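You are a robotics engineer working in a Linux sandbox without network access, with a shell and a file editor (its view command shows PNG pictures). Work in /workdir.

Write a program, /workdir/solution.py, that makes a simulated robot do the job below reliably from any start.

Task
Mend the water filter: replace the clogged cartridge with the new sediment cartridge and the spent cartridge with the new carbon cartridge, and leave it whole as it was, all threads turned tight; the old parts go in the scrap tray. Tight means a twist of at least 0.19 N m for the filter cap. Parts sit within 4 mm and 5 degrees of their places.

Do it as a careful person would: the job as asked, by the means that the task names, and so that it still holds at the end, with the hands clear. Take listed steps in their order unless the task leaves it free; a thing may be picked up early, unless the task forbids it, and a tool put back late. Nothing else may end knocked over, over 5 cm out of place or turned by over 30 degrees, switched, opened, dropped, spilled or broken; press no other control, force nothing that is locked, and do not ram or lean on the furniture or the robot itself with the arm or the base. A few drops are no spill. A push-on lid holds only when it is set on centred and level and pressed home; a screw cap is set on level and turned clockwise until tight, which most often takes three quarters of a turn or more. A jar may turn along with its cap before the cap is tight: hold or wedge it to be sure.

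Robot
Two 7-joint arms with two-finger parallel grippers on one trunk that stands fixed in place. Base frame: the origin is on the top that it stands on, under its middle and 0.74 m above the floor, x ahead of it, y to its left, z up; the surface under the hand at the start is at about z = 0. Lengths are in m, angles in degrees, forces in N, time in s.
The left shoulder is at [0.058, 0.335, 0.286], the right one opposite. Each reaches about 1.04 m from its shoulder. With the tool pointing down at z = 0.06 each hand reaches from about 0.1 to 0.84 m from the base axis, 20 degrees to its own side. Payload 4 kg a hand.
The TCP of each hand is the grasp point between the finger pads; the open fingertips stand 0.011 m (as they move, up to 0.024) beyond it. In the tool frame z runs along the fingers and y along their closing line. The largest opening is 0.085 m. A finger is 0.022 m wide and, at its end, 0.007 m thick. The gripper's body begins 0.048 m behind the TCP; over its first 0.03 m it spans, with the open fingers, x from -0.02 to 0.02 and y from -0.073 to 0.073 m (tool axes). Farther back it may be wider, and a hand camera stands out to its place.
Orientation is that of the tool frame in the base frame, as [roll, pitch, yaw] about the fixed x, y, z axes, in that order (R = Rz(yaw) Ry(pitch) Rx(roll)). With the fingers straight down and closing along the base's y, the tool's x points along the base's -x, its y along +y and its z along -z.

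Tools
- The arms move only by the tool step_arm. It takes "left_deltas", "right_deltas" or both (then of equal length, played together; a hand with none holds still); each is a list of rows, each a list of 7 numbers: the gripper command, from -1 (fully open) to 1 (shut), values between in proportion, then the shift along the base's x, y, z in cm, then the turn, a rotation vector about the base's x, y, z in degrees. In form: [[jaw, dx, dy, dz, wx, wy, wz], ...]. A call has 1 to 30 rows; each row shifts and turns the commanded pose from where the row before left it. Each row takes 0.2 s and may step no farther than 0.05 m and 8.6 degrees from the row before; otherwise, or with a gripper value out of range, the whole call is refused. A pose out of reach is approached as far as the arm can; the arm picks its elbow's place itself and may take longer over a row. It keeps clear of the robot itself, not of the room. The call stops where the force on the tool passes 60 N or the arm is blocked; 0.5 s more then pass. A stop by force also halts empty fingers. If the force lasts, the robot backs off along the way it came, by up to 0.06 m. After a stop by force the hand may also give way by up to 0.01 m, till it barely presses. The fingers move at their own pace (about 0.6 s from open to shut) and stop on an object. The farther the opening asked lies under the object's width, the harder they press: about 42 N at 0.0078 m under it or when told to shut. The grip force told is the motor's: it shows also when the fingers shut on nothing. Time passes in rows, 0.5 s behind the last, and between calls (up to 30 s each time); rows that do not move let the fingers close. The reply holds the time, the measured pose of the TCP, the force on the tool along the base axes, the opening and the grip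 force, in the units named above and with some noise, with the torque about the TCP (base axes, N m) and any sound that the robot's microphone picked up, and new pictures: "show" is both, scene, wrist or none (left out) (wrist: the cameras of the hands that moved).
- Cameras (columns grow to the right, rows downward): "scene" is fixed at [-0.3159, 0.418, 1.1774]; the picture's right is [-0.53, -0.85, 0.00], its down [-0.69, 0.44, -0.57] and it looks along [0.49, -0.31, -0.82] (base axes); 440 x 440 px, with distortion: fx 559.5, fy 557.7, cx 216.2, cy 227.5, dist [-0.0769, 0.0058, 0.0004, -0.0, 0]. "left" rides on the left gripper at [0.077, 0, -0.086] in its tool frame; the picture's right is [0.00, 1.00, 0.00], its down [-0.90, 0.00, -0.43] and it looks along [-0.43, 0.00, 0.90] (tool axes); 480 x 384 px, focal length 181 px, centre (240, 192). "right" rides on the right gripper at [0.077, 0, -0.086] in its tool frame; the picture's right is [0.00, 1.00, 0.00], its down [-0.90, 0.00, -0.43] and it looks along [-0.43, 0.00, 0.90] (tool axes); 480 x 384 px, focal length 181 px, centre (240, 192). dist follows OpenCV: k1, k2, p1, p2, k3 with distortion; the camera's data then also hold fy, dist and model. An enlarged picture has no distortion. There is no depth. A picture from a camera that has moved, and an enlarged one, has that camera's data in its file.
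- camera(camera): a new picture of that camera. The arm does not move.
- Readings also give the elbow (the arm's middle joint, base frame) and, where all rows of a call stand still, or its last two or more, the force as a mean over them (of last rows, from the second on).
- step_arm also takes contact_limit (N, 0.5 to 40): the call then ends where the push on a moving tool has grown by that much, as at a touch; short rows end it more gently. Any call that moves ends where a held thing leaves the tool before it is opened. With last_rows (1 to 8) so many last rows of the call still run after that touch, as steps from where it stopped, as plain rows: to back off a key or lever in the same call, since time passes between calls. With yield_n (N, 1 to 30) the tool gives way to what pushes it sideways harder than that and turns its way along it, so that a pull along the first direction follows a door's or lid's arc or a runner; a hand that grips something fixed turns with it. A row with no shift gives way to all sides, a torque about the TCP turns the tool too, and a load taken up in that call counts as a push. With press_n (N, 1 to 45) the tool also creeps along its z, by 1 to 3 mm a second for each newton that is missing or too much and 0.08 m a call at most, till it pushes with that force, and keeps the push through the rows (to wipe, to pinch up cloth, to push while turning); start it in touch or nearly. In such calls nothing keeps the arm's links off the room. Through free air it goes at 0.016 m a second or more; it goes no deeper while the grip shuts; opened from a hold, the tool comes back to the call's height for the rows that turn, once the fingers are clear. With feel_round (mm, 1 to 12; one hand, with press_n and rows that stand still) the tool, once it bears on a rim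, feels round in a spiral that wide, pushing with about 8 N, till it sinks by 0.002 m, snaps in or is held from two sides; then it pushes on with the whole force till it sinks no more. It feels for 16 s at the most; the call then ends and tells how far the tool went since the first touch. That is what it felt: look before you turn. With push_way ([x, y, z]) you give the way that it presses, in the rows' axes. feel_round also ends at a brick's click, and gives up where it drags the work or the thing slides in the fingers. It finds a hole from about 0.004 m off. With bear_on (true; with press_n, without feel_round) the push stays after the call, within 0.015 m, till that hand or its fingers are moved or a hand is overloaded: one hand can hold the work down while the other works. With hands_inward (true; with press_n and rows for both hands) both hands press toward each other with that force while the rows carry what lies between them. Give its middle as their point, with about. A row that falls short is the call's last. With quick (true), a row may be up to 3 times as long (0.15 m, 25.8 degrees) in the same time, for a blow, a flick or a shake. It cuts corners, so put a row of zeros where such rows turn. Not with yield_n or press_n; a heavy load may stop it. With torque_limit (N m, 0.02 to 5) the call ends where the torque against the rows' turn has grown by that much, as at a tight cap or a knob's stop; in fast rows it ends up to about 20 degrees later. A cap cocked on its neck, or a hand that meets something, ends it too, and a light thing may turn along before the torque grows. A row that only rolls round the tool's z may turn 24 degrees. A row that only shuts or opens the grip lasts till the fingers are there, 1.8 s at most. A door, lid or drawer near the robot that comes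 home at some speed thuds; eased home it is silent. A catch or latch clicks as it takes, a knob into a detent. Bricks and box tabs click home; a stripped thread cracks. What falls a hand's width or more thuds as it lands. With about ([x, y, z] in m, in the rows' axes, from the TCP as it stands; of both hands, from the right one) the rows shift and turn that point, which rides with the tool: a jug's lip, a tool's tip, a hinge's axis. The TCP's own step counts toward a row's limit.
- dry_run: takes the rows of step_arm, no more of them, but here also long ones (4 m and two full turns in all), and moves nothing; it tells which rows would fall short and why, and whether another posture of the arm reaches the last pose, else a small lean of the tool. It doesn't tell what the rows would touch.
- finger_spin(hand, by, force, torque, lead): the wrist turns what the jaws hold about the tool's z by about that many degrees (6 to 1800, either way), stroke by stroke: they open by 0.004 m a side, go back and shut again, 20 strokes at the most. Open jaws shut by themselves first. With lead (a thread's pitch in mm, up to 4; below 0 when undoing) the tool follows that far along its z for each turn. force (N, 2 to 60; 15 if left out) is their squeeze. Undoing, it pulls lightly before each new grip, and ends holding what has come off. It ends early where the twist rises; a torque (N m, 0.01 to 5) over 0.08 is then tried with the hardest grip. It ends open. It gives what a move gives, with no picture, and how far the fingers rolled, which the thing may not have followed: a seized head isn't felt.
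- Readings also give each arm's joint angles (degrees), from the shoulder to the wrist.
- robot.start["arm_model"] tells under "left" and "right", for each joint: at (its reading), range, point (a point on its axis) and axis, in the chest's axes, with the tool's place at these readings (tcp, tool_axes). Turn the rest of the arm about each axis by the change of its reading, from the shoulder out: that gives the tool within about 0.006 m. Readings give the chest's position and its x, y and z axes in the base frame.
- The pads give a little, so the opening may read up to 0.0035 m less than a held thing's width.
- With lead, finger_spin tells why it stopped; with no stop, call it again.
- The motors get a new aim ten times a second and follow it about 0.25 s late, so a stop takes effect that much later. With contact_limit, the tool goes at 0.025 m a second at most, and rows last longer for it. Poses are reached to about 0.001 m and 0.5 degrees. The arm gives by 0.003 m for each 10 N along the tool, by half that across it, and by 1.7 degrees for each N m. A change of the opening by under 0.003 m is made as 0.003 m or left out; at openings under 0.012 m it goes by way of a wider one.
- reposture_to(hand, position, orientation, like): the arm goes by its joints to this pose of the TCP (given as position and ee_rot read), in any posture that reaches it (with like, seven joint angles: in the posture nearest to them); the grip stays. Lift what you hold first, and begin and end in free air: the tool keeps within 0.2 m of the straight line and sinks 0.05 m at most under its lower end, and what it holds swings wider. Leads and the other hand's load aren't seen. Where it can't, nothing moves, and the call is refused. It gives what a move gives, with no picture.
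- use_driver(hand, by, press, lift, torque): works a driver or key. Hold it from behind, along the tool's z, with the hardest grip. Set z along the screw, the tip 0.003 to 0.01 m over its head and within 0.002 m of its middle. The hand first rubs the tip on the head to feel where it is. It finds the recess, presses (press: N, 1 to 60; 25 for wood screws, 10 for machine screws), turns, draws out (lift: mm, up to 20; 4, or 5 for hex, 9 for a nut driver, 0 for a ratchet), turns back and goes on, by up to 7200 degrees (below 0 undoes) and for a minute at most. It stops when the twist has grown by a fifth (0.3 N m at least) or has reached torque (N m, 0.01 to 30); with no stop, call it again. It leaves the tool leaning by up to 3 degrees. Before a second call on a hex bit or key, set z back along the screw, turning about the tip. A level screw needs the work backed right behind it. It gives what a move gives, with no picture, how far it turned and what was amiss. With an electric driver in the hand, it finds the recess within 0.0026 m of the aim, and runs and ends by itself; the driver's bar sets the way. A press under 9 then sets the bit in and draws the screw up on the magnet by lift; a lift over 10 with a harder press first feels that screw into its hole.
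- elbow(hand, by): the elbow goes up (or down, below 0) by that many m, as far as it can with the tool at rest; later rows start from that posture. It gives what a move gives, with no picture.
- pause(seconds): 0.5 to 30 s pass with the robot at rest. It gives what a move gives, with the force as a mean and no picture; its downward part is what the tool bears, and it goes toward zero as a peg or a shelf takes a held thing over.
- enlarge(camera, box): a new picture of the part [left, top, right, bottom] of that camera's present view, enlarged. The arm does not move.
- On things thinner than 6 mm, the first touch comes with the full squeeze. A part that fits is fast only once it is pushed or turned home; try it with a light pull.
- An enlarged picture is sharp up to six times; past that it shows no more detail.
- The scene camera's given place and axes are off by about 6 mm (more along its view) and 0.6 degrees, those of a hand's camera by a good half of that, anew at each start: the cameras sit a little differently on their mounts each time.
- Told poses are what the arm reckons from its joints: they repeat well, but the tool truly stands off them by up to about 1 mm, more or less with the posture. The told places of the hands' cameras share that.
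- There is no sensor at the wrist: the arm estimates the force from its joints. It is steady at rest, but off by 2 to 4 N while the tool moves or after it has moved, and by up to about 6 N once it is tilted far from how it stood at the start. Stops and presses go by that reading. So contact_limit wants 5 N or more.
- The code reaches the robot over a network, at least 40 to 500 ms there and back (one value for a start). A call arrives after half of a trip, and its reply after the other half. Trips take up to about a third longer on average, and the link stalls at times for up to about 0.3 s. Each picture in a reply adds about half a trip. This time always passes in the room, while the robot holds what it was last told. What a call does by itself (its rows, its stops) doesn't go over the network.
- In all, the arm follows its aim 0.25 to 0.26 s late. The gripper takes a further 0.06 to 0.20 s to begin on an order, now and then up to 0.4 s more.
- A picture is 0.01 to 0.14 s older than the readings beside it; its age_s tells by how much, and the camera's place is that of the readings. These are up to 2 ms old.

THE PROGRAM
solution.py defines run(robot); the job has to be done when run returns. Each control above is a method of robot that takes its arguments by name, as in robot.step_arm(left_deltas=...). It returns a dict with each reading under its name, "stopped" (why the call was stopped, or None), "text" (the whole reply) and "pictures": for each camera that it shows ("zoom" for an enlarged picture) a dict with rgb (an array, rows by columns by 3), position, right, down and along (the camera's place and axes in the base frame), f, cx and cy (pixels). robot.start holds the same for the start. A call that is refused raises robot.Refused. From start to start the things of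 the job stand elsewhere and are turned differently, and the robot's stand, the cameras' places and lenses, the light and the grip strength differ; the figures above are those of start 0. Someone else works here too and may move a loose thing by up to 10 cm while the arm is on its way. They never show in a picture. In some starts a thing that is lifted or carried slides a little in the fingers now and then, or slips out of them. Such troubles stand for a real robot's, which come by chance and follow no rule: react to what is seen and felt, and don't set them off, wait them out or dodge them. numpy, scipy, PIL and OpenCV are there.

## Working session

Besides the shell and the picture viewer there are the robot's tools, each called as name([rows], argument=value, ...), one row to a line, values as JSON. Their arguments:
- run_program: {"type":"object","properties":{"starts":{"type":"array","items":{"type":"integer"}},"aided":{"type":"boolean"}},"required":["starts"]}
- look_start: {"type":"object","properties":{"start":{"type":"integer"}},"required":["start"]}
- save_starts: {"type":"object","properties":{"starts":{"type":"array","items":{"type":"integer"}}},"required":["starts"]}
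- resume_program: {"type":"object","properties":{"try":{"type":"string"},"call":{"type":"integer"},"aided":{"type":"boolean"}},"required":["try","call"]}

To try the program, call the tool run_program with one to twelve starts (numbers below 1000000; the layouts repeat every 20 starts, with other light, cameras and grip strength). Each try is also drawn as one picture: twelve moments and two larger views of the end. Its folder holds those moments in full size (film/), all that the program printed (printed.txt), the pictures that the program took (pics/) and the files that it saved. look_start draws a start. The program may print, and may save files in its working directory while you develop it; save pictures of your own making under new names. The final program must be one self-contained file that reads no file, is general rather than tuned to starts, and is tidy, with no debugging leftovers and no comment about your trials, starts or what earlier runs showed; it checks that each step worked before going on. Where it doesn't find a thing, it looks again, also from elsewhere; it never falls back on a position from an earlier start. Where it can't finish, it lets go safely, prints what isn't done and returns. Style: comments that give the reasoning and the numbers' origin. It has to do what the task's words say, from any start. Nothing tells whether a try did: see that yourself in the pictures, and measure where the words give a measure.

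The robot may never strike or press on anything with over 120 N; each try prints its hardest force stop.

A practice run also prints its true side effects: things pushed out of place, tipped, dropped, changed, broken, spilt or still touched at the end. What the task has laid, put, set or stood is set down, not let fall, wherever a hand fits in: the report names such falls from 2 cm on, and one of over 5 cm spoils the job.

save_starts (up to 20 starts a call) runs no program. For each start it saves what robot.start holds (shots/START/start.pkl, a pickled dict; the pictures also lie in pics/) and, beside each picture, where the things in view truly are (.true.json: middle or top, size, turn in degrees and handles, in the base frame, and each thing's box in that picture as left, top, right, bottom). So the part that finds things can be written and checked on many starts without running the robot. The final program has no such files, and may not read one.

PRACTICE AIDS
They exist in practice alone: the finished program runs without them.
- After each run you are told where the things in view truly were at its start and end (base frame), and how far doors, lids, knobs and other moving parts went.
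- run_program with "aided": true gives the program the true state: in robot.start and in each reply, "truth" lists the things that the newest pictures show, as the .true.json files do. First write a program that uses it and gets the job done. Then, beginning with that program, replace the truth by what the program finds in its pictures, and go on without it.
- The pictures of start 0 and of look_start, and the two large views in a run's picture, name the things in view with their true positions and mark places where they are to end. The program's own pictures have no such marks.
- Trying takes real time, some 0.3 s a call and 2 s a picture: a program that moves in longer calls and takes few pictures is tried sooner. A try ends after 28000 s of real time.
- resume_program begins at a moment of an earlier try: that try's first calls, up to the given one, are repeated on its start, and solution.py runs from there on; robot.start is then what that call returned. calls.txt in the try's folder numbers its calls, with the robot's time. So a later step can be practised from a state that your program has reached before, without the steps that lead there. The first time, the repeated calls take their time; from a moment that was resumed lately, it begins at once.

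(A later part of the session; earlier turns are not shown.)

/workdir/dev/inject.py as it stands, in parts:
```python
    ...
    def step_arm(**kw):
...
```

run_program(starts=[140,141,142,143,144,145,146,147,148,149])

```text
start 140: the program ran to its end; ended at 657 s after 378 calls; force stops 0; side effects: none; picture: runs/056_start140/film.png
truly, at the start (base frame, m): sediment cartridge middle [0.252, 0.265, 0.063], turned 91.0 degrees; carbon cartridge middle [0.332, 0.221, 0.063], turned 120.0 degrees; filter cap middle [0.255, 0.058, 0.146], turned -90.0 degrees; filter cap middle [0.255, -0.058, 0.146], turned -90.0 degrees; clogged cartridge middle [0.255, 0.058, 0.101], turned -90.0 degrees; spent cartridge middle [0.255, -0.058, 0.101], turned -90.0 degrees; scrap tray top [0.245, -0.29, 0.004], turned -90.0 degrees; leaflet middle [0.545, 0.035, 0.133], turned -85.0 degrees; water filter middle [0.283, 0.009, 0.068], turned -90.0 degrees; scrap tray middle [0.245, -0.29, 0.018], turned -90.0 degrees
truly, at the end (base frame, m): sediment cartridge middle [0.256, 0.057, 0.101], turned 54.0 degrees; carbon cartridge middle [0.252, -0.059, 0.101], turned 78.0 degrees; filter cap middle [0.256, 0.058, 0.146], turned 175.0 degrees; filter cap middle [0.252, -0.058, 0.146], turned 177.0 degrees; clogged cartridge middle [0.297, -0.343, 0.067], turned -155.0 degrees; spent cartridge middle [0.291, -0.246, 0.067], turned -124.0 degrees; scrap tray top [0.245, -0.29, 0.004], turned -90.0 degrees
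The filter is mended.

start 141: the program ran to its end; ended at 698 s after 366 calls; force stops 0; side effects: none; picture: runs/056_start141/film.png
truly, at the start (base frame, m): sediment cartridge middle [0.237, 0.006, 0.063], turned -35.0 degrees; carbon cartridge middle [0.59, 0.193, 0.063], turned 39.0 degrees; filter cap middle [0.355, 0.008, 0.146], turned -90.0 degrees; filter cap middle [0.355, -0.108, 0.146], turned -90.0 degrees; clogged cartridge middle [0.355, 0.008, 0.101], turned -90.0 degrees; spent cartridge middle [0.355, -0.108, 0.101], turned -90.0 degrees; scrap tray top [0.345, -0.34, 0.004], turned -90.0 degrees; leaflet middle [0.588, -0.146, 0.133], turned -90.0 degrees; scrap tray middle [0.345, -0.34, 0.018], turned -90.0 degrees; water filter middle [0.383, -0.041, 0.068], turned -90.0 degrees
truly, at the end (base frame, m): sediment cartridge middle [0.355, 0.007, 0.101], turned -52.0 degrees; carbon cartridge middle [0.355, -0.109, 0.101], turned -2.0 degrees; filter cap middle [0.355, 0.008, 0.146], turned -178.0 degrees; filter cap middle [0.355, -0.108, 0.146], turned 179.0 degrees; clogged cartridge middle [0.395, -0.384, 0.067], turned -148.0 degrees; spent cartridge middle [0.392, -0.294, 0.067], turned -120.0 degrees; scrap tray top [0.345, -0.34, 0.004], turned -90.0 degrees
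The filter is mended.

start 142: the program ran to its end; ended at 645 s after 371 calls; force stops 0; side effects: none; picture: runs/056_start142/film.png
truly, at the start (base frame, m): sediment cartridge middle [0.172, 0.135, 0.063], turned 153.0 degrees; carbon cartridge middle [0.34, 0.276, 0.063], turned 113.0 degrees; filter cap middle [0.305, 0.108, 0.146], turned -90.0 degrees; filter cap middle [0.305, -0.008, 0.146], turned -90.0 degrees; clogged cartridge middle [0.305, 0.108, 0.101], turned -90.0 degrees; spent cartridge middle [0.305, -0.008, 0.101], turned -90.0 degrees; scrap tray top [0.295, -0.24, 0.004], turned -90.0 degrees; leaflet middle [0.597, 0.149, 0.133], turned -90.0 degrees; water filter middle [0.333, 0.059, 0.068], turned -90.0 degrees; scrap tray middle [0.295, -0.24, 0.018], turned -90.0 degrees
truly, at the end (base frame, m): sediment cartridge middle [0.304, 0.109, 0.101], turned 170.0 degrees; carbon cartridge middle [0.305, -0.008, 0.101], turned 71.0 degrees; filter cap middle [0.304, 0.108, 0.146], turned 179.0 degrees; filter cap middle [0.305, -0.008, 0.146], turned -179.0 degrees; clogged cartridge middle [0.348, -0.288, 0.067], turned -141.0 degrees; spent cartridge middle [0.339, -0.197, 0.067], turned -116.0 degrees; scrap tray top [0.295, -0.24, 0.004], turned -90.0 degrees
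The filter is mended.

start 143: the program ran to its end; ended at 637 s after 369 calls; force stops 0; side effects: none; picture: runs/056_start143/film.png
truly, at the start (base frame, m): sediment cartridge middle [0.195, 0.134, 0.063], turned -111.0 degrees; carbon cartridge middle [0.334, 0.245, 0.063], turned 86.0 degrees; filter cap middle [0.305, 0.108, 0.146], turned -90.0 degrees; filter cap middle [0.305, -0.008, 0.146], turned -90.0 degrees; clogged cartridge middle [0.305, 0.108, 0.101], turned -90.0 degrees; spent cartridge middle [0.305, -0.008, 0.101], turned -90.0 degrees; scrap tray top [0.295, -0.24, 0.004], turned -90.0 degrees; water filter middle [0.333, 0.059, 0.068], turned -90.0 degrees; leaflet middle [0.582, 0.057, 0.133], turned -98.0 degrees; scrap tray middle [0.295, -0.24, 0.018], turned -90.0 degrees
truly, at the end (base frame, m): sediment cartridge middle [0.305, 0.106, 0.101], turned -99.0 degrees; carbon cartridge middle [0.304, -0.009, 0.101], turned 48.0 degrees; filter cap middle [0.305, 0.108, 0.146], turned 174.0 degrees; filter cap middle [0.304, -0.008, 0.146], turned -178.0 degrees; clogged cartridge middle [0.34, -0.284, 0.067], turned -137.0 degrees; spent cartridge middle [0.337, -0.196, 0.067], turned -116.0 degrees; scrap tray top [0.295, -0.24, 0.004], turned -90.0 degrees
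The filter is mended.

start 144: the program ran to its end; ended at 668 s after 378 calls; force stops 0; side effects: none; picture: runs/056_start144/film.png
truly, at the start (base frame, m): sediment cartridge middle [0.137, 0.199, 0.063], turned 95.0 degrees; carbon cartridge middle [0.139, 0.006, 0.063], turned 102.0 degrees; filter cap middle [0.255, 0.008, 0.146], turned -90.0 degrees; filter cap middle [0.255, -0.108, 0.146], turned -90.0 degrees; clogged cartridge middle [0.255, 0.008, 0.101], turned -90.0 degrees; spent cartridge middle [0.255, -0.108, 0.101], turned -90.0 degrees; scrap tray top [0.245, -0.34, 0.004], turned -90.0 degrees; leaflet middle [0.517, -0.089, 0.133], turned -92.0 degrees; scrap tray middle [0.245, -0.34, 0.018], turned -90.0 degrees; water filter middle [0.283, -0.041, 0.068], turned -90.0 degrees
truly, at the end (base frame, m): sediment cartridge middle [0.258, 0.007, 0.101], turned 153.0 degrees; carbon cartridge middle [0.256, -0.109, 0.101], turned 74.0 degrees; filter cap middle [0.258, 0.008, 0.146], turned -161.0 degrees; filter cap middle [0.255, -0.108, 0.146], turned 176.0 degrees; clogged cartridge middle [0.294, -0.387, 0.067], turned -162.0 degrees; spent cartridge middle [0.295, -0.297, 0.067], turned -130.0 degrees; scrap tray top [0.245, -0.34, 0.004], turned -90.0 degrees
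The filter is mended.

start 145: the program ran to its end; ended at 679 s after 371 calls; force stops 0; side effects: none; picture: runs/056_start145/film.png
truly, at the start (base frame, m): sediment cartridge middle [0.393, 0.311, 0.063], turned 78.0 degrees; carbon cartridge middle [0.218, 0.269, 0.063], turned 137.0 degrees; filter cap middle [0.255, 0.058, 0.146], turned -90.0 degrees; filter cap middle [0.255, -0.058, 0.146], turned -90.0 degrees; clogged cartridge middle [0.255, 0.058, 0.101], turned -90.0 degrees; spent cartridge middle [0.255, -0.058, 0.101], turned -90.0 degrees; scrap tray top [0.245, -0.29, 0.004], turned -90.0 degrees; leaflet middle [0.534, -0.041, 0.133], turned -99.0 degrees; water filter middle [0.283, 0.009, 0.068], turned -90.0 degrees
truly, at the end (base frame, m): sediment cartridge middle [0.256, 0.058, 0.101], turned 27.0 degrees; carbon cartridge middle [0.257, -0.058, 0.101], turned 96.0 degrees; filter cap middle [0.255, 0.058, 0.146], turned 178.0 degrees; filter cap middle [0.255, -0.058, 0.146], turned 179.0 degrees; clogged cartridge middle [0.294, -0.334, 0.067], turned -153.0 degrees; spent cartridge middle [0.293, -0.244, 0.067], turned -124.0 degrees; scrap tray top [0.245, -0.29, 0.004], turned -90.0 degrees
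The filter is mended.

start 146: the program ran to its end; ended at 679 s after 383 calls; force stops 0; side effects: none; picture: runs/056_start146/film.png
truly, at the start (base frame, m): sediment cartridge middle [0.193, 0.145, 0.063], turned -26.0 degrees; carbon cartridge middle [0.348, 0.16, 0.063], turned 59.0 degrees; filter cap middle [0.305, 0.008, 0.146], turned -90.0 degrees; filter cap middle [0.305, -0.108, 0.146], turned -90.0 degrees; clogged cartridge middle [0.305, 0.008, 0.101], turned -90.0 degrees; spent cartridge middle [0.305, -0.108, 0.101], turned -90.0 degrees; scrap tray top [0.295, -0.34, 0.004], turned -90.0 degrees; leaflet middle [0.582, -0.045, 0.133], turned -96.0 degrees; scrap tray middle [0.295, -0.34, 0.018], turned -90.0 degrees; water filter middle [0.333, -0.041, 0.068], turned -90.0 degrees
truly, at the end (base frame, m): sediment cartridge middle [0.304, 0.008, 0.101], turned -46.0 degrees; carbon cartridge middle [0.304, -0.108, 0.101], turned 42.0 degrees; filter cap middle [0.304, 0.008, 0.146], turned 179.0 degrees; filter cap middle [0.305, -0.108, 0.146], turned 179.0 degrees; clogged cartridge middle [0.342, -0.38, 0.067], turned -154.0 degrees; spent cartridge middle [0.342, -0.298, 0.067], turned -104.0 degrees; scrap tray top [0.295, -0.34, 0.004], turned -90.0 degrees
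The filter is mended.

start 147: the program ran to its end; ended at 653 s after 380 calls; force stops 0; side effects: none; picture: runs/056_start147/film.png
truly, at the start (base frame, m): sediment cartridge middle [0.355, 0.278, 0.063], turned 58.0 degrees; carbon cartridge middle [0.282, 0.237, 0.063], turned -127.0 degrees; filter cap middle [0.355, 0.108, 0.146], turned -90.0 degrees; filter cap middle [0.355, -0.008, 0.146], turned -90.0 degrees; clogged cartridge middle [0.355, 0.108, 0.101], turned -90.0 degrees; spent cartridge middle [0.355, -0.008, 0.101], turned -90.0 degrees; scrap tray top [0.345, -0.24, 0.004], turned -90.0 degrees; water filter middle [0.383, 0.059, 0.068], turned -90.0 degrees; leaflet middle [0.619, 0.077, 0.133], turned -98.0 degrees; scrap tray middle [0.345, -0.24, 0.018], turned -90.0 degrees
truly, at the end (base frame, m): sediment cartridge middle [0.353, 0.107, 0.101], turned 31.0 degrees; carbon cartridge middle [0.354, -0.008, 0.101], turned -151.0 degrees; filter cap middle [0.354, 0.108, 0.146], turned -176.0 degrees; filter cap middle [0.355, -0.008, 0.146], turned -178.0 degrees; clogged cartridge middle [0.303, -0.198, 0.067], turned -118.0 degrees; spent cartridge middle [0.395, -0.283, 0.067], turned -129.0 degrees; scrap tray top [0.345, -0.24, 0.004], turned -90.0 degrees
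Trying to screw on the first cap: the fingers met something on their way to the first cap.
The filter is mended.

start 148: the program ran to its end; ended at 854 s after 386 calls; force stops 0; side effects: none; picture: runs/056_start148/film.png
truly, at the start (base frame, m): sediment cartridge middle [0.235, 0.088, 0.063], turned 22.0 degrees; carbon cartridge middle [0.191, 0.275, 0.063], turned -90.0 degrees; filter cap middle [0.355, 0.058, 0.146], turned -90.0 degrees; filter cap middle [0.355, -0.058, 0.146], turned -90.0 degrees; clogged cartridge middle [0.355, 0.058, 0.101], turned -90.0 degrees; spent cartridge middle [0.355, -0.058, 0.101], turned -90.0 degrees; scrap tray top [0.345, -0.29, 0.004], turned -90.0 degrees; leaflet middle [0.625, 0.13, 0.133], turned -100.0 degrees; water filter middle [0.383, 0.009, 0.068], turned -90.0 degrees; scrap tray middle [0.345, -0.29, 0.018], turned -90.0 degrees
truly, at the end (base frame, m): sediment cartridge middle [0.356, 0.058, 0.101], turned 7.0 degrees; carbon cartridge middle [0.355, -0.058, 0.101], turned -119.0 degrees; filter cap middle [0.355, 0.058, 0.146], turned 177.0 degrees; filter cap middle [0.355, -0.058, 0.146], turned 177.0 degrees; clogged cartridge middle [0.396, -0.33, 0.067], turned -142.0 degrees; spent cartridge middle [0.391, -0.24, 0.067], turned -117.0 degrees; scrap tray top [0.345, -0.29, 0.004], turned -90.0 degrees
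The filter is mended.

start 149: the program ran to its end; ended at 767 s after 390 calls; force stops 0; side effects: none; picture: runs/056_start149/film.png
truly, at the start (base frame, m): sediment cartridge middle [0.251, 0.253, 0.063], turned 156.0 degrees; carbon cartridge middle [0.118, 0.112, 0.063], turned -140.0 degrees; filter cap middle [0.305, 0.108, 0.146], turned -90.0 degrees; filter cap middle [0.305, -0.008, 0.146], turned -90.0 degrees; clogged cartridge middle [0.305, 0.108, 0.101], turned -90.0 degrees; spent cartridge middle [0.305, -0.008, 0.101], turned -90.0 degrees; scrap tray top [0.295, -0.24, 0.004], turned -90.0 degrees; leaflet middle [0.56, 0.031, 0.133], turned -82.0 degrees; water filter middle [0.333, 0.059, 0.068], turned -90.0 degrees; scrap tray middle [0.295, -0.24, 0.018], turned -90.0 degrees
truly, at the end (base frame, m): sediment cartridge middle [0.304, 0.108, 0.101], turned 136.0 degrees; carbon cartridge middle [0.302, -0.008, 0.101], turned -120.0 degrees; filter cap middle [0.304, 0.108, 0.146], turned 179.0 degrees; filter cap middle [0.303, -0.008, 0.146], turned 178.0 degrees; clogged cartridge middle [0.348, -0.289, 0.067], turned -142.0 degrees; spent cartridge middle [0.337, -0.195, 0.067], turned -117.0 degrees; scrap tray top [0.295, -0.24, 0.004], turned -90.0 degrees
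The filter is mended.
```

```bash
cd /workdir; cat runs/056_start147/printed.txt; ls runs/056_start147 | head; grep -n -i -E "contact|touch|stopp" runs/056_start147/calls.txt | cut -c1-220 | tail -25
```

```text
Trying to screw on the first cap: the fingers met something on their way to the first cap.
The filter is mended.
calls.txt
film
film.png
pics
printed.txt
solution.py
```

View /workdir/runs/056_start147/film.png

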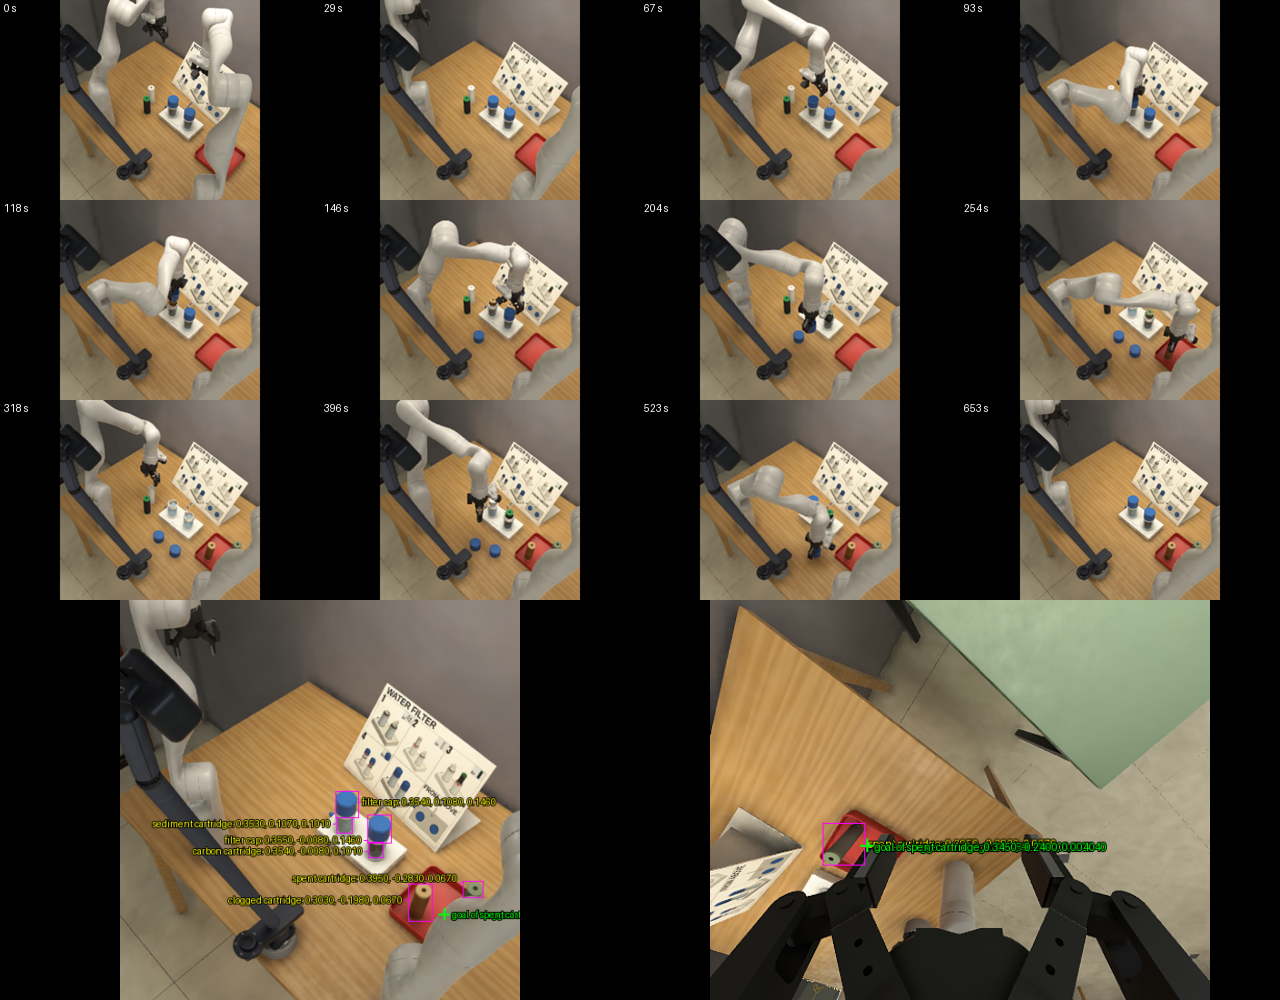

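run_program(starts=[150,151,152,153,154,155,156,157,158,159])

```text
start 150: the program ran to its end; ended at 712 s after 370 calls; force stops 0; side effects: none; picture: runs/057_start150/film.png
truly, at the start (base frame, m): sediment cartridge middle [0.21, -0.026, 0.063], turned 138.0 degrees; carbon cartridge middle [0.466, 0.167, 0.063], turned -24.0 degrees; filter cap middle [0.355, -0.042, 0.146], turned -90.0 degrees; filter cap middle [0.355, -0.158, 0.146], turned -90.0 degrees; clogged cartridge middle [0.355, -0.042, 0.101], turned -90.0 degrees; spent cartridge middle [0.355, -0.158, 0.101], turned -90.0 degrees; scrap tray top [0.345, -0.39, 0.004], turned -90.0 degrees; leaflet middle [0.647, -0.034, 0.133], turned -91.0 degrees; scrap tray middle [0.345, -0.39, 0.018], turned -90.0 degrees; water filter middle [0.383, -0.091, 0.068], turned -90.0 degrees
truly, at the end (base frame, m): sediment cartridge middle [0.355, -0.042, 0.101], turned 117.0 degrees; carbon cartridge middle [0.349, -0.158, 0.101], turned -63.0 degrees; filter cap middle [0.355, -0.042, 0.146], turned 172.0 degrees; clogged cartridge middle [0.394, -0.433, 0.067], turned -159.0 degrees; spent cartridge middle [0.39, -0.343, 0.067], turned -123.0 degrees; scrap tray top [0.345, -0.39, 0.004], turned -90.0 degrees
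The filter is mended.

start 151: the program ran to its end; ended at 679 s after 370 calls; force stops 0; side effects: none; picture: runs/057_start151/film.png
truly, at the start (base frame, m): sediment cartridge middle [0.424, 0.225, 0.063], turned -40.0 degrees; carbon cartridge middle [0.254, 0.234, 0.063], turned 154.0 degrees; filter cap middle [0.355, 0.058, 0.146], turned -90.0 degrees; filter cap middle [0.355, -0.058, 0.146], turned -90.0 degrees; clogged cartridge middle [0.355, 0.058, 0.101], turned -90.0 degrees; spent cartridge middle [0.355, -0.058, 0.101], turned -90.0 degrees; scrap tray top [0.345, -0.29, 0.004], turned -90.0 degrees; scrap tray middle [0.345, -0.29, 0.018], turned -90.0 degrees; water filter middle [0.383, 0.009, 0.068], turned -90.0 degrees; leaflet middle [0.659, 0.063, 0.133], turned -92.0 degrees
truly, at the end (base frame, m): sediment cartridge middle [0.353, 0.057, 0.101], turned -65.0 degrees; carbon cartridge middle [0.355, -0.059, 0.101], turned 129.0 degrees; filter cap middle [0.354, 0.058, 0.146], turned 177.0 degrees; filter cap middle [0.356, -0.058, 0.146], turned 178.0 degrees; clogged cartridge middle [0.39, -0.337, 0.067], turned -143.0 degrees; spent cartridge middle [0.389, -0.247, 0.067], turned -117.0 degrees; scrap tray top [0.345, -0.29, 0.004], turned -90.0 degrees
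The filter is mended.

start 152: the program ran to its end; ended at 689 s after 380 calls; force stops 0; side effects: none; picture: runs/057_start152/film.png
truly, at the start (base frame, m): sediment cartridge middle [0.087, 0.223, 0.063], turned -79.0 degrees; carbon cartridge middle [0.352, 0.245, 0.063], turned 42.0 degrees; filter cap middle [0.305, 0.108, 0.146], turned -90.0 degrees; filter cap middle [0.305, -0.008, 0.146], turned -90.0 degrees; clogged cartridge middle [0.305, 0.108, 0.101], turned -90.0 degrees; spent cartridge middle [0.305, -0.008, 0.101], turned -90.0 degrees; scrap tray top [0.295, -0.24, 0.004], turned -90.0 degrees; leaflet middle [0.562, 0.109, 0.133], turned -100.0 degrees; water filter middle [0.333, 0.059, 0.068], turned -90.0 degrees; scrap tray middle [0.295, -0.24, 0.018], turned -90.0 degrees
truly, at the end (base frame, m): sediment cartridge middle [0.307, 0.11, 0.101], turned -48.0 degrees; carbon cartridge middle [0.305, -0.008, 0.101], turned 3.0 degrees; filter cap middle [0.307, 0.109, 0.146], turned 172.0 degrees; filter cap middle [0.305, -0.007, 0.146], turned 177.0 degrees; clogged cartridge middle [0.345, -0.293, 0.067], turned -142.0 degrees; spent cartridge middle [0.34, -0.198, 0.067], turned -117.0 degrees
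The filter is mended.

start 153: the program ran to its end; ended at 770 s after 392 calls; force stops 0; side effects: none; picture: runs/057_start153/film.png
truly, at the start (base frame, m): sediment cartridge middle [0.222, 0.069, 0.063], turned -132.0 degrees; carbon cartridge middle [0.393, 0.255, 0.063], turned 67.0 degrees; filter cap middle [0.355, 0.058, 0.146], turned -90.0 degrees; filter cap middle [0.355, -0.058, 0.146], turned -90.0 degrees; clogged cartridge middle [0.355, 0.058, 0.101], turned -90.0 degrees; spent cartridge middle [0.355, -0.058, 0.101], turned -90.0 degrees; scrap tray top [0.345, -0.29, 0.004], turned -90.0 degrees; water filter middle [0.383, 0.009, 0.068], turned -90.0 degrees; scrap tray middle [0.345, -0.29, 0.018], turned -90.0 degrees; leaflet middle [0.631, -0.083, 0.133], turned -82.0 degrees
truly, at the end (base frame, m): sediment cartridge middle [0.355, 0.059, 0.101], turned -143.0 degrees; carbon cartridge middle [0.356, -0.058, 0.101], turned 27.0 degrees; filter cap middle [0.355, 0.058, 0.146], turned 179.0 degrees; filter cap middle [0.356, -0.058, 0.146], turned -180.0 degrees; clogged cartridge middle [0.392, -0.341, 0.067], turned -145.0 degrees; spent cartridge middle [0.389, -0.247, 0.067], turned -115.0 degrees; scrap tray top [0.345, -0.29, 0.004], turned -90.0 degrees
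The filter is mended.

start 154: the program ran to its end; ended at 749 s after 379 calls; force stops 0; side effects: none; picture: runs/057_start154/film.png
truly, at the start (base frame, m): sediment cartridge middle [0.45, 0.128, 0.063], turned -104.0 degrees; carbon cartridge middle [0.062, 0.133, 0.063], turned 56.0 degrees; filter cap middle [0.305, 0.008, 0.146], turned -90.0 degrees; filter cap middle [0.305, -0.108, 0.146], turned -90.0 degrees; clogged cartridge middle [0.305, 0.008, 0.101], turned -90.0 degrees; spent cartridge middle [0.305, -0.108, 0.101], turned -90.0 degrees; scrap tray top [0.295, -0.34, 0.004], turned -90.0 degrees; leaflet middle [0.586, -0.156, 0.133], turned -98.0 degrees; scrap tray middle [0.295, -0.34, 0.018], turned -90.0 degrees; water filter middle [0.333, -0.041, 0.068], turned -90.0 degrees
truly, at the end (base frame, m): sediment cartridge middle [0.304, 0.007, 0.101], turned -100.0 degrees; carbon cartridge middle [0.305, -0.108, 0.101], turned 9.0 degrees; filter cap middle [0.304, 0.008, 0.146], turned 179.0 degrees; filter cap middle [0.304, -0.108, 0.146], turned -112.0 degrees; clogged cartridge middle [0.338, -0.389, 0.067], turned -155.0 degrees; spent cartridge middle [0.337, -0.299, 0.067], turned -125.0 degrees; scrap tray top [0.295, -0.34, 0.004], turned -90.0 degrees
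The filter is mended.

start 155: the program ran to its end; ended at 750 s after 384 calls; force stops 0; side effects: none; picture: runs/057_start155/film.png
truly, at the start (base frame, m): sediment cartridge middle [0.206, 0.263, 0.063], turned -102.0 degrees; carbon cartridge middle [0.175, 0.08, 0.063], turned -117.0 degrees; filter cap middle [0.305, 0.108, 0.146], turned -90.0 degrees; filter cap middle [0.305, -0.008, 0.146], turned -90.0 degrees; clogged cartridge middle [0.305, 0.108, 0.101], turned -90.0 degrees; spent cartridge middle [0.305, -0.008, 0.101], turned -90.0 degrees; scrap tray top [0.295, -0.24, 0.004], turned -90.0 degrees; leaflet middle [0.551, 0.076, 0.133], turned -86.0 degrees; water filter middle [0.333, 0.059, 0.068], turned -90.0 degrees; scrap tray middle [0.295, -0.24, 0.018], turned -90.0 degrees
truly, at the end (base frame, m): sediment cartridge middle [0.305, 0.107, 0.101], turned -120.0 degrees; carbon cartridge middle [0.306, -0.009, 0.101], turned -107.0 degrees; filter cap middle [0.305, 0.107, 0.146], turned 133.0 degrees; filter cap middle [0.305, -0.009, 0.146], turned 161.0 degrees; clogged cartridge middle [0.348, -0.288, 0.067], turned -140.0 degrees; spent cartridge middle [0.339, -0.195, 0.067], turned -119.0 degrees; scrap tray top [0.295, -0.24, 0.004], turned -90.0 degrees
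The filter is mended.

start 156: the program ran to its end; ended at 674 s after 373 calls; force stops 0; side effects: none; picture: runs/057_start156/film.png
truly, at the start (base frame, m): sediment cartridge middle [0.31, 0.449, 0.063], turned 129.0 degrees; carbon cartridge middle [0.273, 0.315, 0.063], turned -23.0 degrees; filter cap middle [0.305, 0.108, 0.146], turned -90.0 degrees; filter cap middle [0.305, -0.008, 0.146], turned -90.0 degrees; clogged cartridge middle [0.305, 0.108, 0.101], turned -90.0 degrees; spent cartridge middle [0.305, -0.008, 0.101], turned -90.0 degrees; scrap tray top [0.295, -0.24, 0.004], turned -90.0 degrees; leaflet middle [0.563, 0.116, 0.133], turned -97.0 degrees; water filter middle [0.333, 0.059, 0.068], turned -90.0 degrees
truly, at the end (base frame, m): sediment cartridge middle [0.305, 0.109, 0.101], turned 62.0 degrees; carbon cartridge middle [0.305, -0.006, 0.101], turned -69.0 degrees; filter cap middle [0.305, 0.109, 0.146], turned 170.0 degrees; filter cap middle [0.304, -0.007, 0.146], turned 174.0 degrees; clogged cartridge middle [0.342, -0.283, 0.067], turned -140.0 degrees; spent cartridge middle [0.341, -0.194, 0.067], turned -115.0 degrees; scrap tray top [0.295, -0.24, 0.004], turned -90.0 degrees
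The filter is mended.

start 157: the program ran to its end; ended at 639 s after 376 calls; force stops 0; side effects: none; picture: runs/057_start157/film.png
truly, at the start (base frame, m): sediment cartridge middle [0.183, 0.26, 0.063], turned 72.0 degrees; carbon cartridge middle [0.147, 0.102, 0.063], turned 160.0 degrees; filter cap middle [0.305, 0.108, 0.146], turned -90.0 degrees; filter cap middle [0.305, -0.008, 0.146], turned -90.0 degrees; clogged cartridge middle [0.305, 0.108, 0.101], turned -90.0 degrees; spent cartridge middle [0.305, -0.008, 0.101], turned -90.0 degrees; scrap tray top [0.295, -0.24, 0.004], turned -90.0 degrees; water filter middle [0.333, 0.059, 0.068], turned -90.0 degrees; leaflet middle [0.612, 0.023, 0.133], turned -91.0 degrees; scrap tray middle [0.295, -0.24, 0.018], turned -90.0 degrees
truly, at the end (base frame, m): sediment cartridge middle [0.304, 0.108, 0.101], turned 60.0 degrees; carbon cartridge middle [0.304, -0.007, 0.101], turned 175.0 degrees; filter cap middle [0.304, 0.108, 0.146], turned 176.0 degrees; filter cap middle [0.304, -0.008, 0.146], turned 179.0 degrees; clogged cartridge middle [0.338, -0.287, 0.067], turned -141.0 degrees; spent cartridge middle [0.337, -0.197, 0.067], turned -117.0 degrees; scrap tray top [0.295, -0.24, 0.004], turned -90.0 degrees
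The filter is mended.

start 158: the program ran to its end; ended at 651 s after 374 calls; force stops 0; side effects: none; picture: runs/057_start158/film.png
truly, at the start (base frame, m): sediment cartridge middle [0.231, 0.421, 0.063], turned 142.0 degrees; carbon cartridge middle [0.28, 0.289, 0.063], turned 15.0 degrees; filter cap middle [0.255, 0.158, 0.146], turned -90.0 degrees; filter cap middle [0.255, 0.042, 0.146], turned -90.0 degrees; clogged cartridge middle [0.255, 0.158, 0.101], turned -90.0 degrees; spent cartridge middle [0.255, 0.042, 0.101], turned -90.0 degrees; scrap tray top [0.245, -0.19, 0.004], turned -90.0 degrees; leaflet middle [0.482, -0.003, 0.133], turned -90.0 degrees; water filter middle [0.283, 0.109, 0.068], turned -90.0 degrees; scrap tray middle [0.245, -0.19, 0.018], turned -90.0 degrees
truly, at the end (base frame, m): sediment cartridge middle [0.255, 0.159, 0.101], turned 74.0 degrees; carbon cartridge middle [0.254, 0.042, 0.101], turned -29.0 degrees; filter cap middle [0.254, 0.158, 0.146], turned -141.0 degrees; filter cap middle [0.254, 0.042, 0.146], turned -179.0 degrees; clogged cartridge middle [0.281, -0.147, 0.067], turned -112.0 degrees; spent cartridge middle [0.291, -0.235, 0.067], turned -129.0 degrees; scrap tray top [0.245, -0.19, 0.004], turned -90.0 degrees
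The filter is mended.

start 159: the program ran to its end; ended at 666 s after 391 calls; force stops 0; side effects: none; picture: runs/057_start159/film.png
truly, at the start (base frame, m): sediment cartridge middle [0.321, 0.14, 0.063], turned -114.0 degrees; carbon cartridge middle [0.178, 0.143, 0.063], turned 37.0 degrees; filter cap middle [0.355, -0.042, 0.146], turned -90.0 degrees; filter cap middle [0.355, -0.158, 0.146], turned -90.0 degrees; clogged cartridge middle [0.355, -0.042, 0.101], turned -90.0 degrees; spent cartridge middle [0.355, -0.158, 0.101], turned -90.0 degrees; scrap tray top [0.345, -0.39, 0.004], turned -90.0 degrees; water filter middle [0.383, -0.091, 0.068], turned -90.0 degrees; scrap tray middle [0.345, -0.39, 0.018], turned -90.0 degrees; leaflet middle [0.654, -0.061, 0.133], turned -91.0 degrees
truly, at the end (base frame, m): sediment cartridge middle [0.356, -0.042, 0.101], turned -130.0 degrees; carbon cartridge middle [0.357, -0.159, 0.101], turned -9.0 degrees; filter cap middle [0.355, -0.042, 0.146], turned 137.0 degrees; filter cap middle [0.356, -0.158, 0.146], turned 178.0 degrees; clogged cartridge middle [0.396, -0.435, 0.067], turned -151.0 degrees; spent cartridge middle [0.391, -0.344, 0.067], turned -122.0 degrees; scrap tray top [0.345, -0.39, 0.004], turned -90.0 degrees
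Trying to screw on the first cap: the first cap is not where it was.
The filter is mended.
```

```bash
cd /workdir; for n in 150 154; do echo == $n; tail -32 runs/057_start$n/calls.txt | cut -c1-150; ls runs/057_start$n/pics/*.png | tail -12 | xargs -n1 basename | tr '\n' ' '; done
```

```text
== 150
339 618.6 s step_arm
340 621.8 s step_arm
341 622.0 s camera
342 622.5 s enlarge
343 624.7 s step_arm
344 632.7 s step_arm
345 634.7 s step_arm
346 639.5 s step_arm
347 641.1 s step_arm
348 649.2 s step_arm
349 650.8 s step_arm
350 655.6 s step_arm
351 657.4 s step_arm
352 665.5 s step_arm
353 667.0 s step_arm
354 672.0 s step_arm
355 673.9 s step_arm
356 678.1 s step_arm
357 693.6 s finger_spin
358 694.8 s step_arm
359 696.3 s step_arm
360 696.6 s camera
361 697.1 s enlarge
362 698.8 s step_arm
363 701.3 s step_arm
364 701.5 s camera
365 701.9 s enlarge
366 704.8 s step_arm
367 705.1 s camera
368 705.5 s enlarge
369 709.3 s step_arm
370 711.6 s reposture_to
377_right.png 378_zoom.png 381_right.png 382_zoom.png 386_right.png 387_zoom.png 407_right.png 408_zoom.png 411_right.png 412_zoom.png 415_right.png 416_zoom.png == 154
348 654.5 s step_arm
349 657.6 s step_arm
350 657.9 s camera
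351 658.5 s enlarge
352 660.7 s step_arm
353 668.8 s step_arm
354 670.4 s step_arm
355 675.0 s step_arm
356 676.7 s step_arm
357 686.0 s step_arm
358 687.2 s step_arm
359 692.1 s step_arm
360 694.0 s step_arm
361 702.1 s step_arm
362 703.7 s step_arm
363 708.6 s step_arm
364 710.4 s step_arm
365 714.7 s step_arm
366 730.3 s finger_spin
367 731.5 s step_arm
368 733.0 s step_arm
369 733.3 s camera
370 733.8 s enlarge
371 735.5 s step_arm
372 737.9 s step_arm
373 738.1 s camera
374 738.7 s enlarge
375 741.3 s step_arm
376 741.5 s camera
377 742.1 s enlarge
378 746.1 s step_arm
379 748.7 s reposture_to
387_right.png 388_zoom.png 391_right.png 392_zoom.png 396_right.png 397_zoom.png 417_right.png 418_zoom.png 421_right.png 422_zoom.png 424_right.png 425_zoom.png 
```

View /workdir/runs/057_start150/film.png

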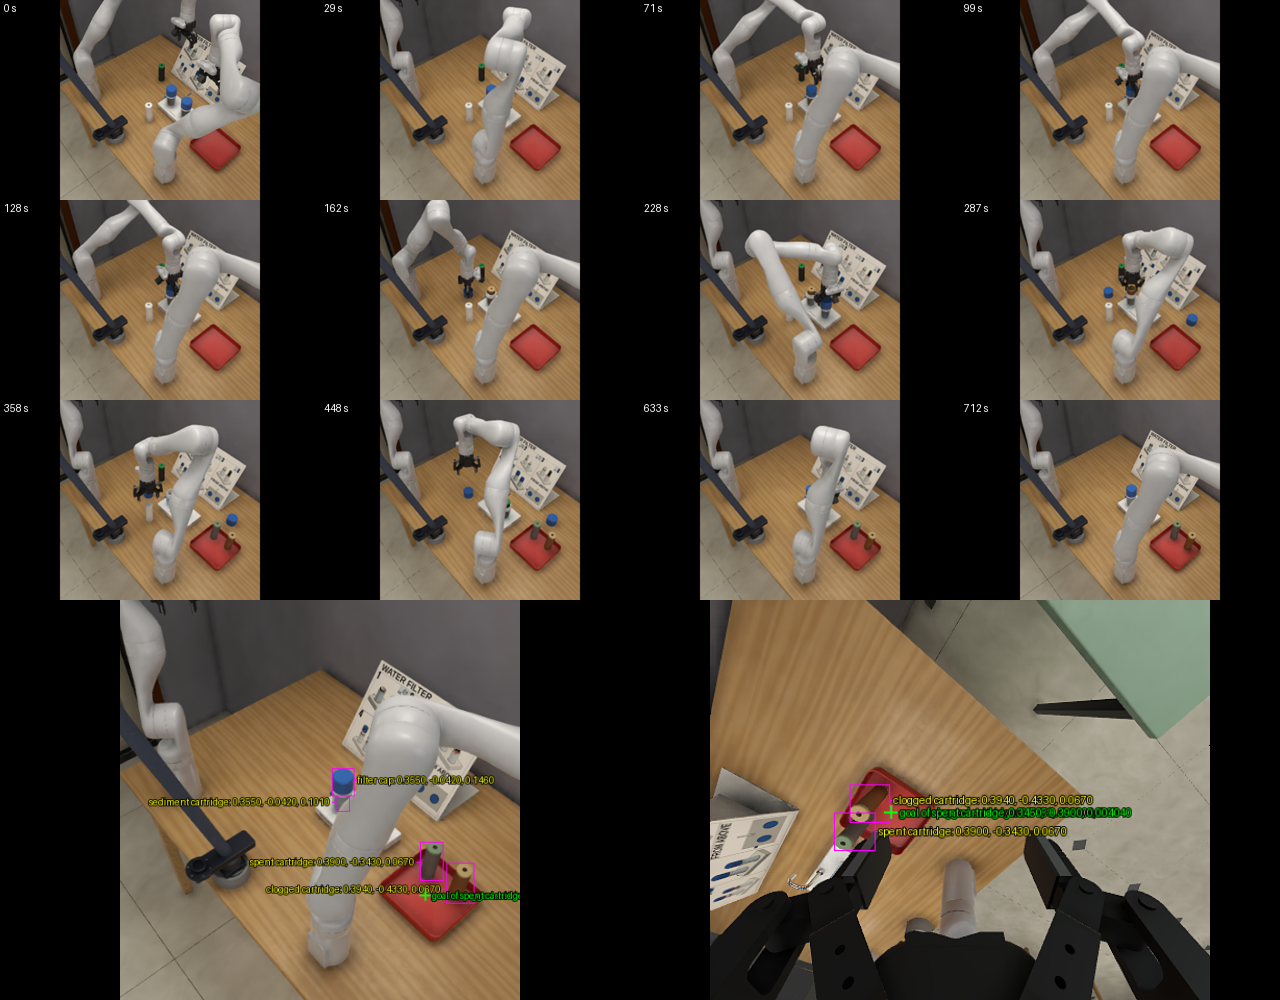

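```bash
cd /workdir && cmp solution.py dev/final_055.py && cat > solution.py <<'E'
def run(robot):
    def caps():
        truth = robot.camera(camera='right')['truth']
        things = truth['things'] if isinstance(truth, dict) else truth
        return [(t.get('centre'), t.get('yaw')) for t in things if t['name'] == 'filter cap']
    print('before', caps())
    robot.step_arm(right_deltas=[[-1, 0, 0, -1, 0, 0, 0]] * 6)
    reply = robot.finger_spin(hand='right', by=60, force=15, torque=0.25, lead=3)
    print(reply['stopped'], reply.get('fingers rolled'))
    robot.step_arm(right_deltas=[[-1, 0, 0, 0, 0, 0, 0]] * 4 + [[-1, 0, 0, 1, 0, 0, 0]] * 6)
    print('after', caps())
E
```

```text
(no output)
```

resume_program(try="057_start150", call=359, aided=true)

```text
start 150: the program ran to its end; ended at 714 s after 5 calls; force stops 0; side effects: none; picture: runs/058_start150/film.png
truly, at the start (base frame, m): sediment cartridge middle [0.21, -0.026, 0.063], turned 138.0 degrees; carbon cartridge middle [0.466, 0.167, 0.063], turned -24.0 degrees; filter cap middle [0.355, -0.042, 0.146], turned -90.0 degrees; filter cap middle [0.355, -0.158, 0.146], turned -90.0 degrees; clogged cartridge middle [0.355, -0.042, 0.101], turned -90.0 degrees; spent cartridge middle [0.355, -0.158, 0.101], turned -90.0 degrees; scrap tray top [0.345, -0.39, 0.004], turned -90.0 degrees; leaflet middle [0.647, -0.034, 0.133], turned -91.0 degrees; scrap tray middle [0.345, -0.39, 0.018], turned -90.0 degrees; water filter middle [0.383, -0.091, 0.068], turned -90.0 degrees
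truly, at the end (base frame, m): sediment cartridge middle [0.355, -0.042, 0.101], turned 117.0 degrees; carbon cartridge middle [0.349, -0.158, 0.101], turned -63.0 degrees; filter cap middle [0.355, -0.042, 0.146], turned 172.0 degrees; filter cap middle [0.349, -0.158, 0.146], turned 175.0 degrees; clogged cartridge middle [0.394, -0.433, 0.067], turned -159.0 degrees; spent cartridge middle [0.39, -0.343, 0.067], turned -123.0 degrees; scrap tray top [0.345, -0.39, 0.004], turned -90.0 degrees; water filter middle [0.381, -0.092, 0.068], turned -93.0 degrees; scrap tray middle [0.345, -0.39, 0.018], turned -90.0 degrees; leaflet middle [0.647, -0.034, 0.133], turned -91.0 degrees
before [([0.355, -0.042, 0.146], 172.0), ([0.349, -0.158, 0.146], 174.0)]
the twist at the wrist rose to the torque asked for 0.0
after [([0.355, -0.042, 0.146], 172.0), ([0.349, -0.158, 0.146], 175.0)]
```

resume_program(try="057_start154", call=368, aided=true)

```text
start 154: the program ran to its end; ended at 751 s after 5 calls; force stops 0; side effects: none; picture: runs/059_start154/film.png
truly, at the start (base frame, m): sediment cartridge middle [0.45, 0.128, 0.063], turned -104.0 degrees; carbon cartridge middle [0.062, 0.133, 0.063], turned 56.0 degrees; filter cap middle [0.305, 0.008, 0.146], turned -90.0 degrees; filter cap middle [0.305, -0.108, 0.146], turned -90.0 degrees; clogged cartridge middle [0.305, 0.008, 0.101], turned -90.0 degrees; spent cartridge middle [0.305, -0.108, 0.101], turned -90.0 degrees; scrap tray top [0.295, -0.34, 0.004], turned -90.0 degrees; leaflet middle [0.586, -0.156, 0.133], turned -98.0 degrees; scrap tray middle [0.295, -0.34, 0.018], turned -90.0 degrees; water filter middle [0.333, -0.041, 0.068], turned -90.0 degrees
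truly, at the end (base frame, m): sediment cartridge middle [0.304, 0.007, 0.101], turned -100.0 degrees; carbon cartridge middle [0.305, -0.108, 0.101], turned 9.0 degrees; filter cap middle [0.304, 0.008, 0.146], turned 179.0 degrees; filter cap middle [0.304, -0.108, 0.146], turned -111.0 degrees; clogged cartridge middle [0.338, -0.389, 0.067], turned -155.0 degrees; spent cartridge middle [0.337, -0.299, 0.067], turned -125.0 degrees; scrap tray top [0.295, -0.34, 0.004], turned -90.0 degrees; water filter middle [0.333, -0.041, 0.068], turned -90.0 degrees; leaflet middle [0.586, -0.156, 0.133], turned -98.0 degrees; scrap tray middle [0.295, -0.34, 0.018], turned -90.0 degrees
before [([0.304, 0.008, 0.146], 179.0), ([0.304, -0.108, 0.146], -112.0)]
the twist at the wrist rose to the torque asked for 1.0
after [([0.304, 0.008, 0.146], 179.0), ([0.304, -0.108, 0.146], -111.0)]
```

```bash
cd /workdir && cp dev/final_055.py solution.py && cmp solution.py runs/057_start159/solution.py && echo restored
```

```text
restored
```

```bash
cd /workdir && cmp solution.py dev/final_055.py && for d in runs/055_* runs/056_* runs/057_*; do cmp -s solution.py $d/solution.py || echo "differs $d"; done; echo same-checked; python3 -m py_compile solution.py && wc -l solution.py; awk 'length>120' solution.py | wc -l; grep -n -E "truth|open\(|pickle|\.save|imwrite|TEMP|TODO|debug|aided|start [0-9]|run [0-9]" solution.py; grep -n "print(" solution.py; grep -n -E "^(import|from) " solution.py; grep -H Trying runs/05[567]_*/printed.txt; grep -L "The filter is mended" runs/05[567]_*/printed.txt
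```

```text
same-checked
1695 solution.py
0
1660:                print(f'Trying to {name}: {trouble}.')
1693:            print('Not done: ' + ', '.join(name for name, _ in steps[done:]) + '.')
1695:    print('The filter is mended.')
7:from collections import namedtuple
8:from contextlib import suppress
9:from copy import copy
10:from functools import cached_property, partial
11:from itertools import compress, product
13:import cv2
14:import numpy as np
15:from scipy.optimize import least_squares
16:from scipy.spatial.transform import Rotation
runs/055_start233/printed.txt:Trying to scrap the clogged cartridge: the clogged cartridge slipped out of the fingers.
runs/055_start233/printed.txt:Trying to put in the carbon cartridge: the carbon cartridge slipped out of the fingers.
runs/055_start238/printed.txt:Trying to scrap the clogged cartridge: the clogged cartridge slipped out of the fingers.
runs/055_start247/printed.txt:Trying to scrap the clogged cartridge: the clogged cartridge slipped out of the fingers.
runs/055_start247/printed.txt:Trying to put in the carbon cartridge: the carbon cartridge slipped out of the fingers.
runs/056_start147/printed.txt:Trying to screw on the first cap: the fingers met something on their way to the first cap.
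runs/057_start159/printed.txt:Trying to screw on the first cap: the first cap is not where it was.
```

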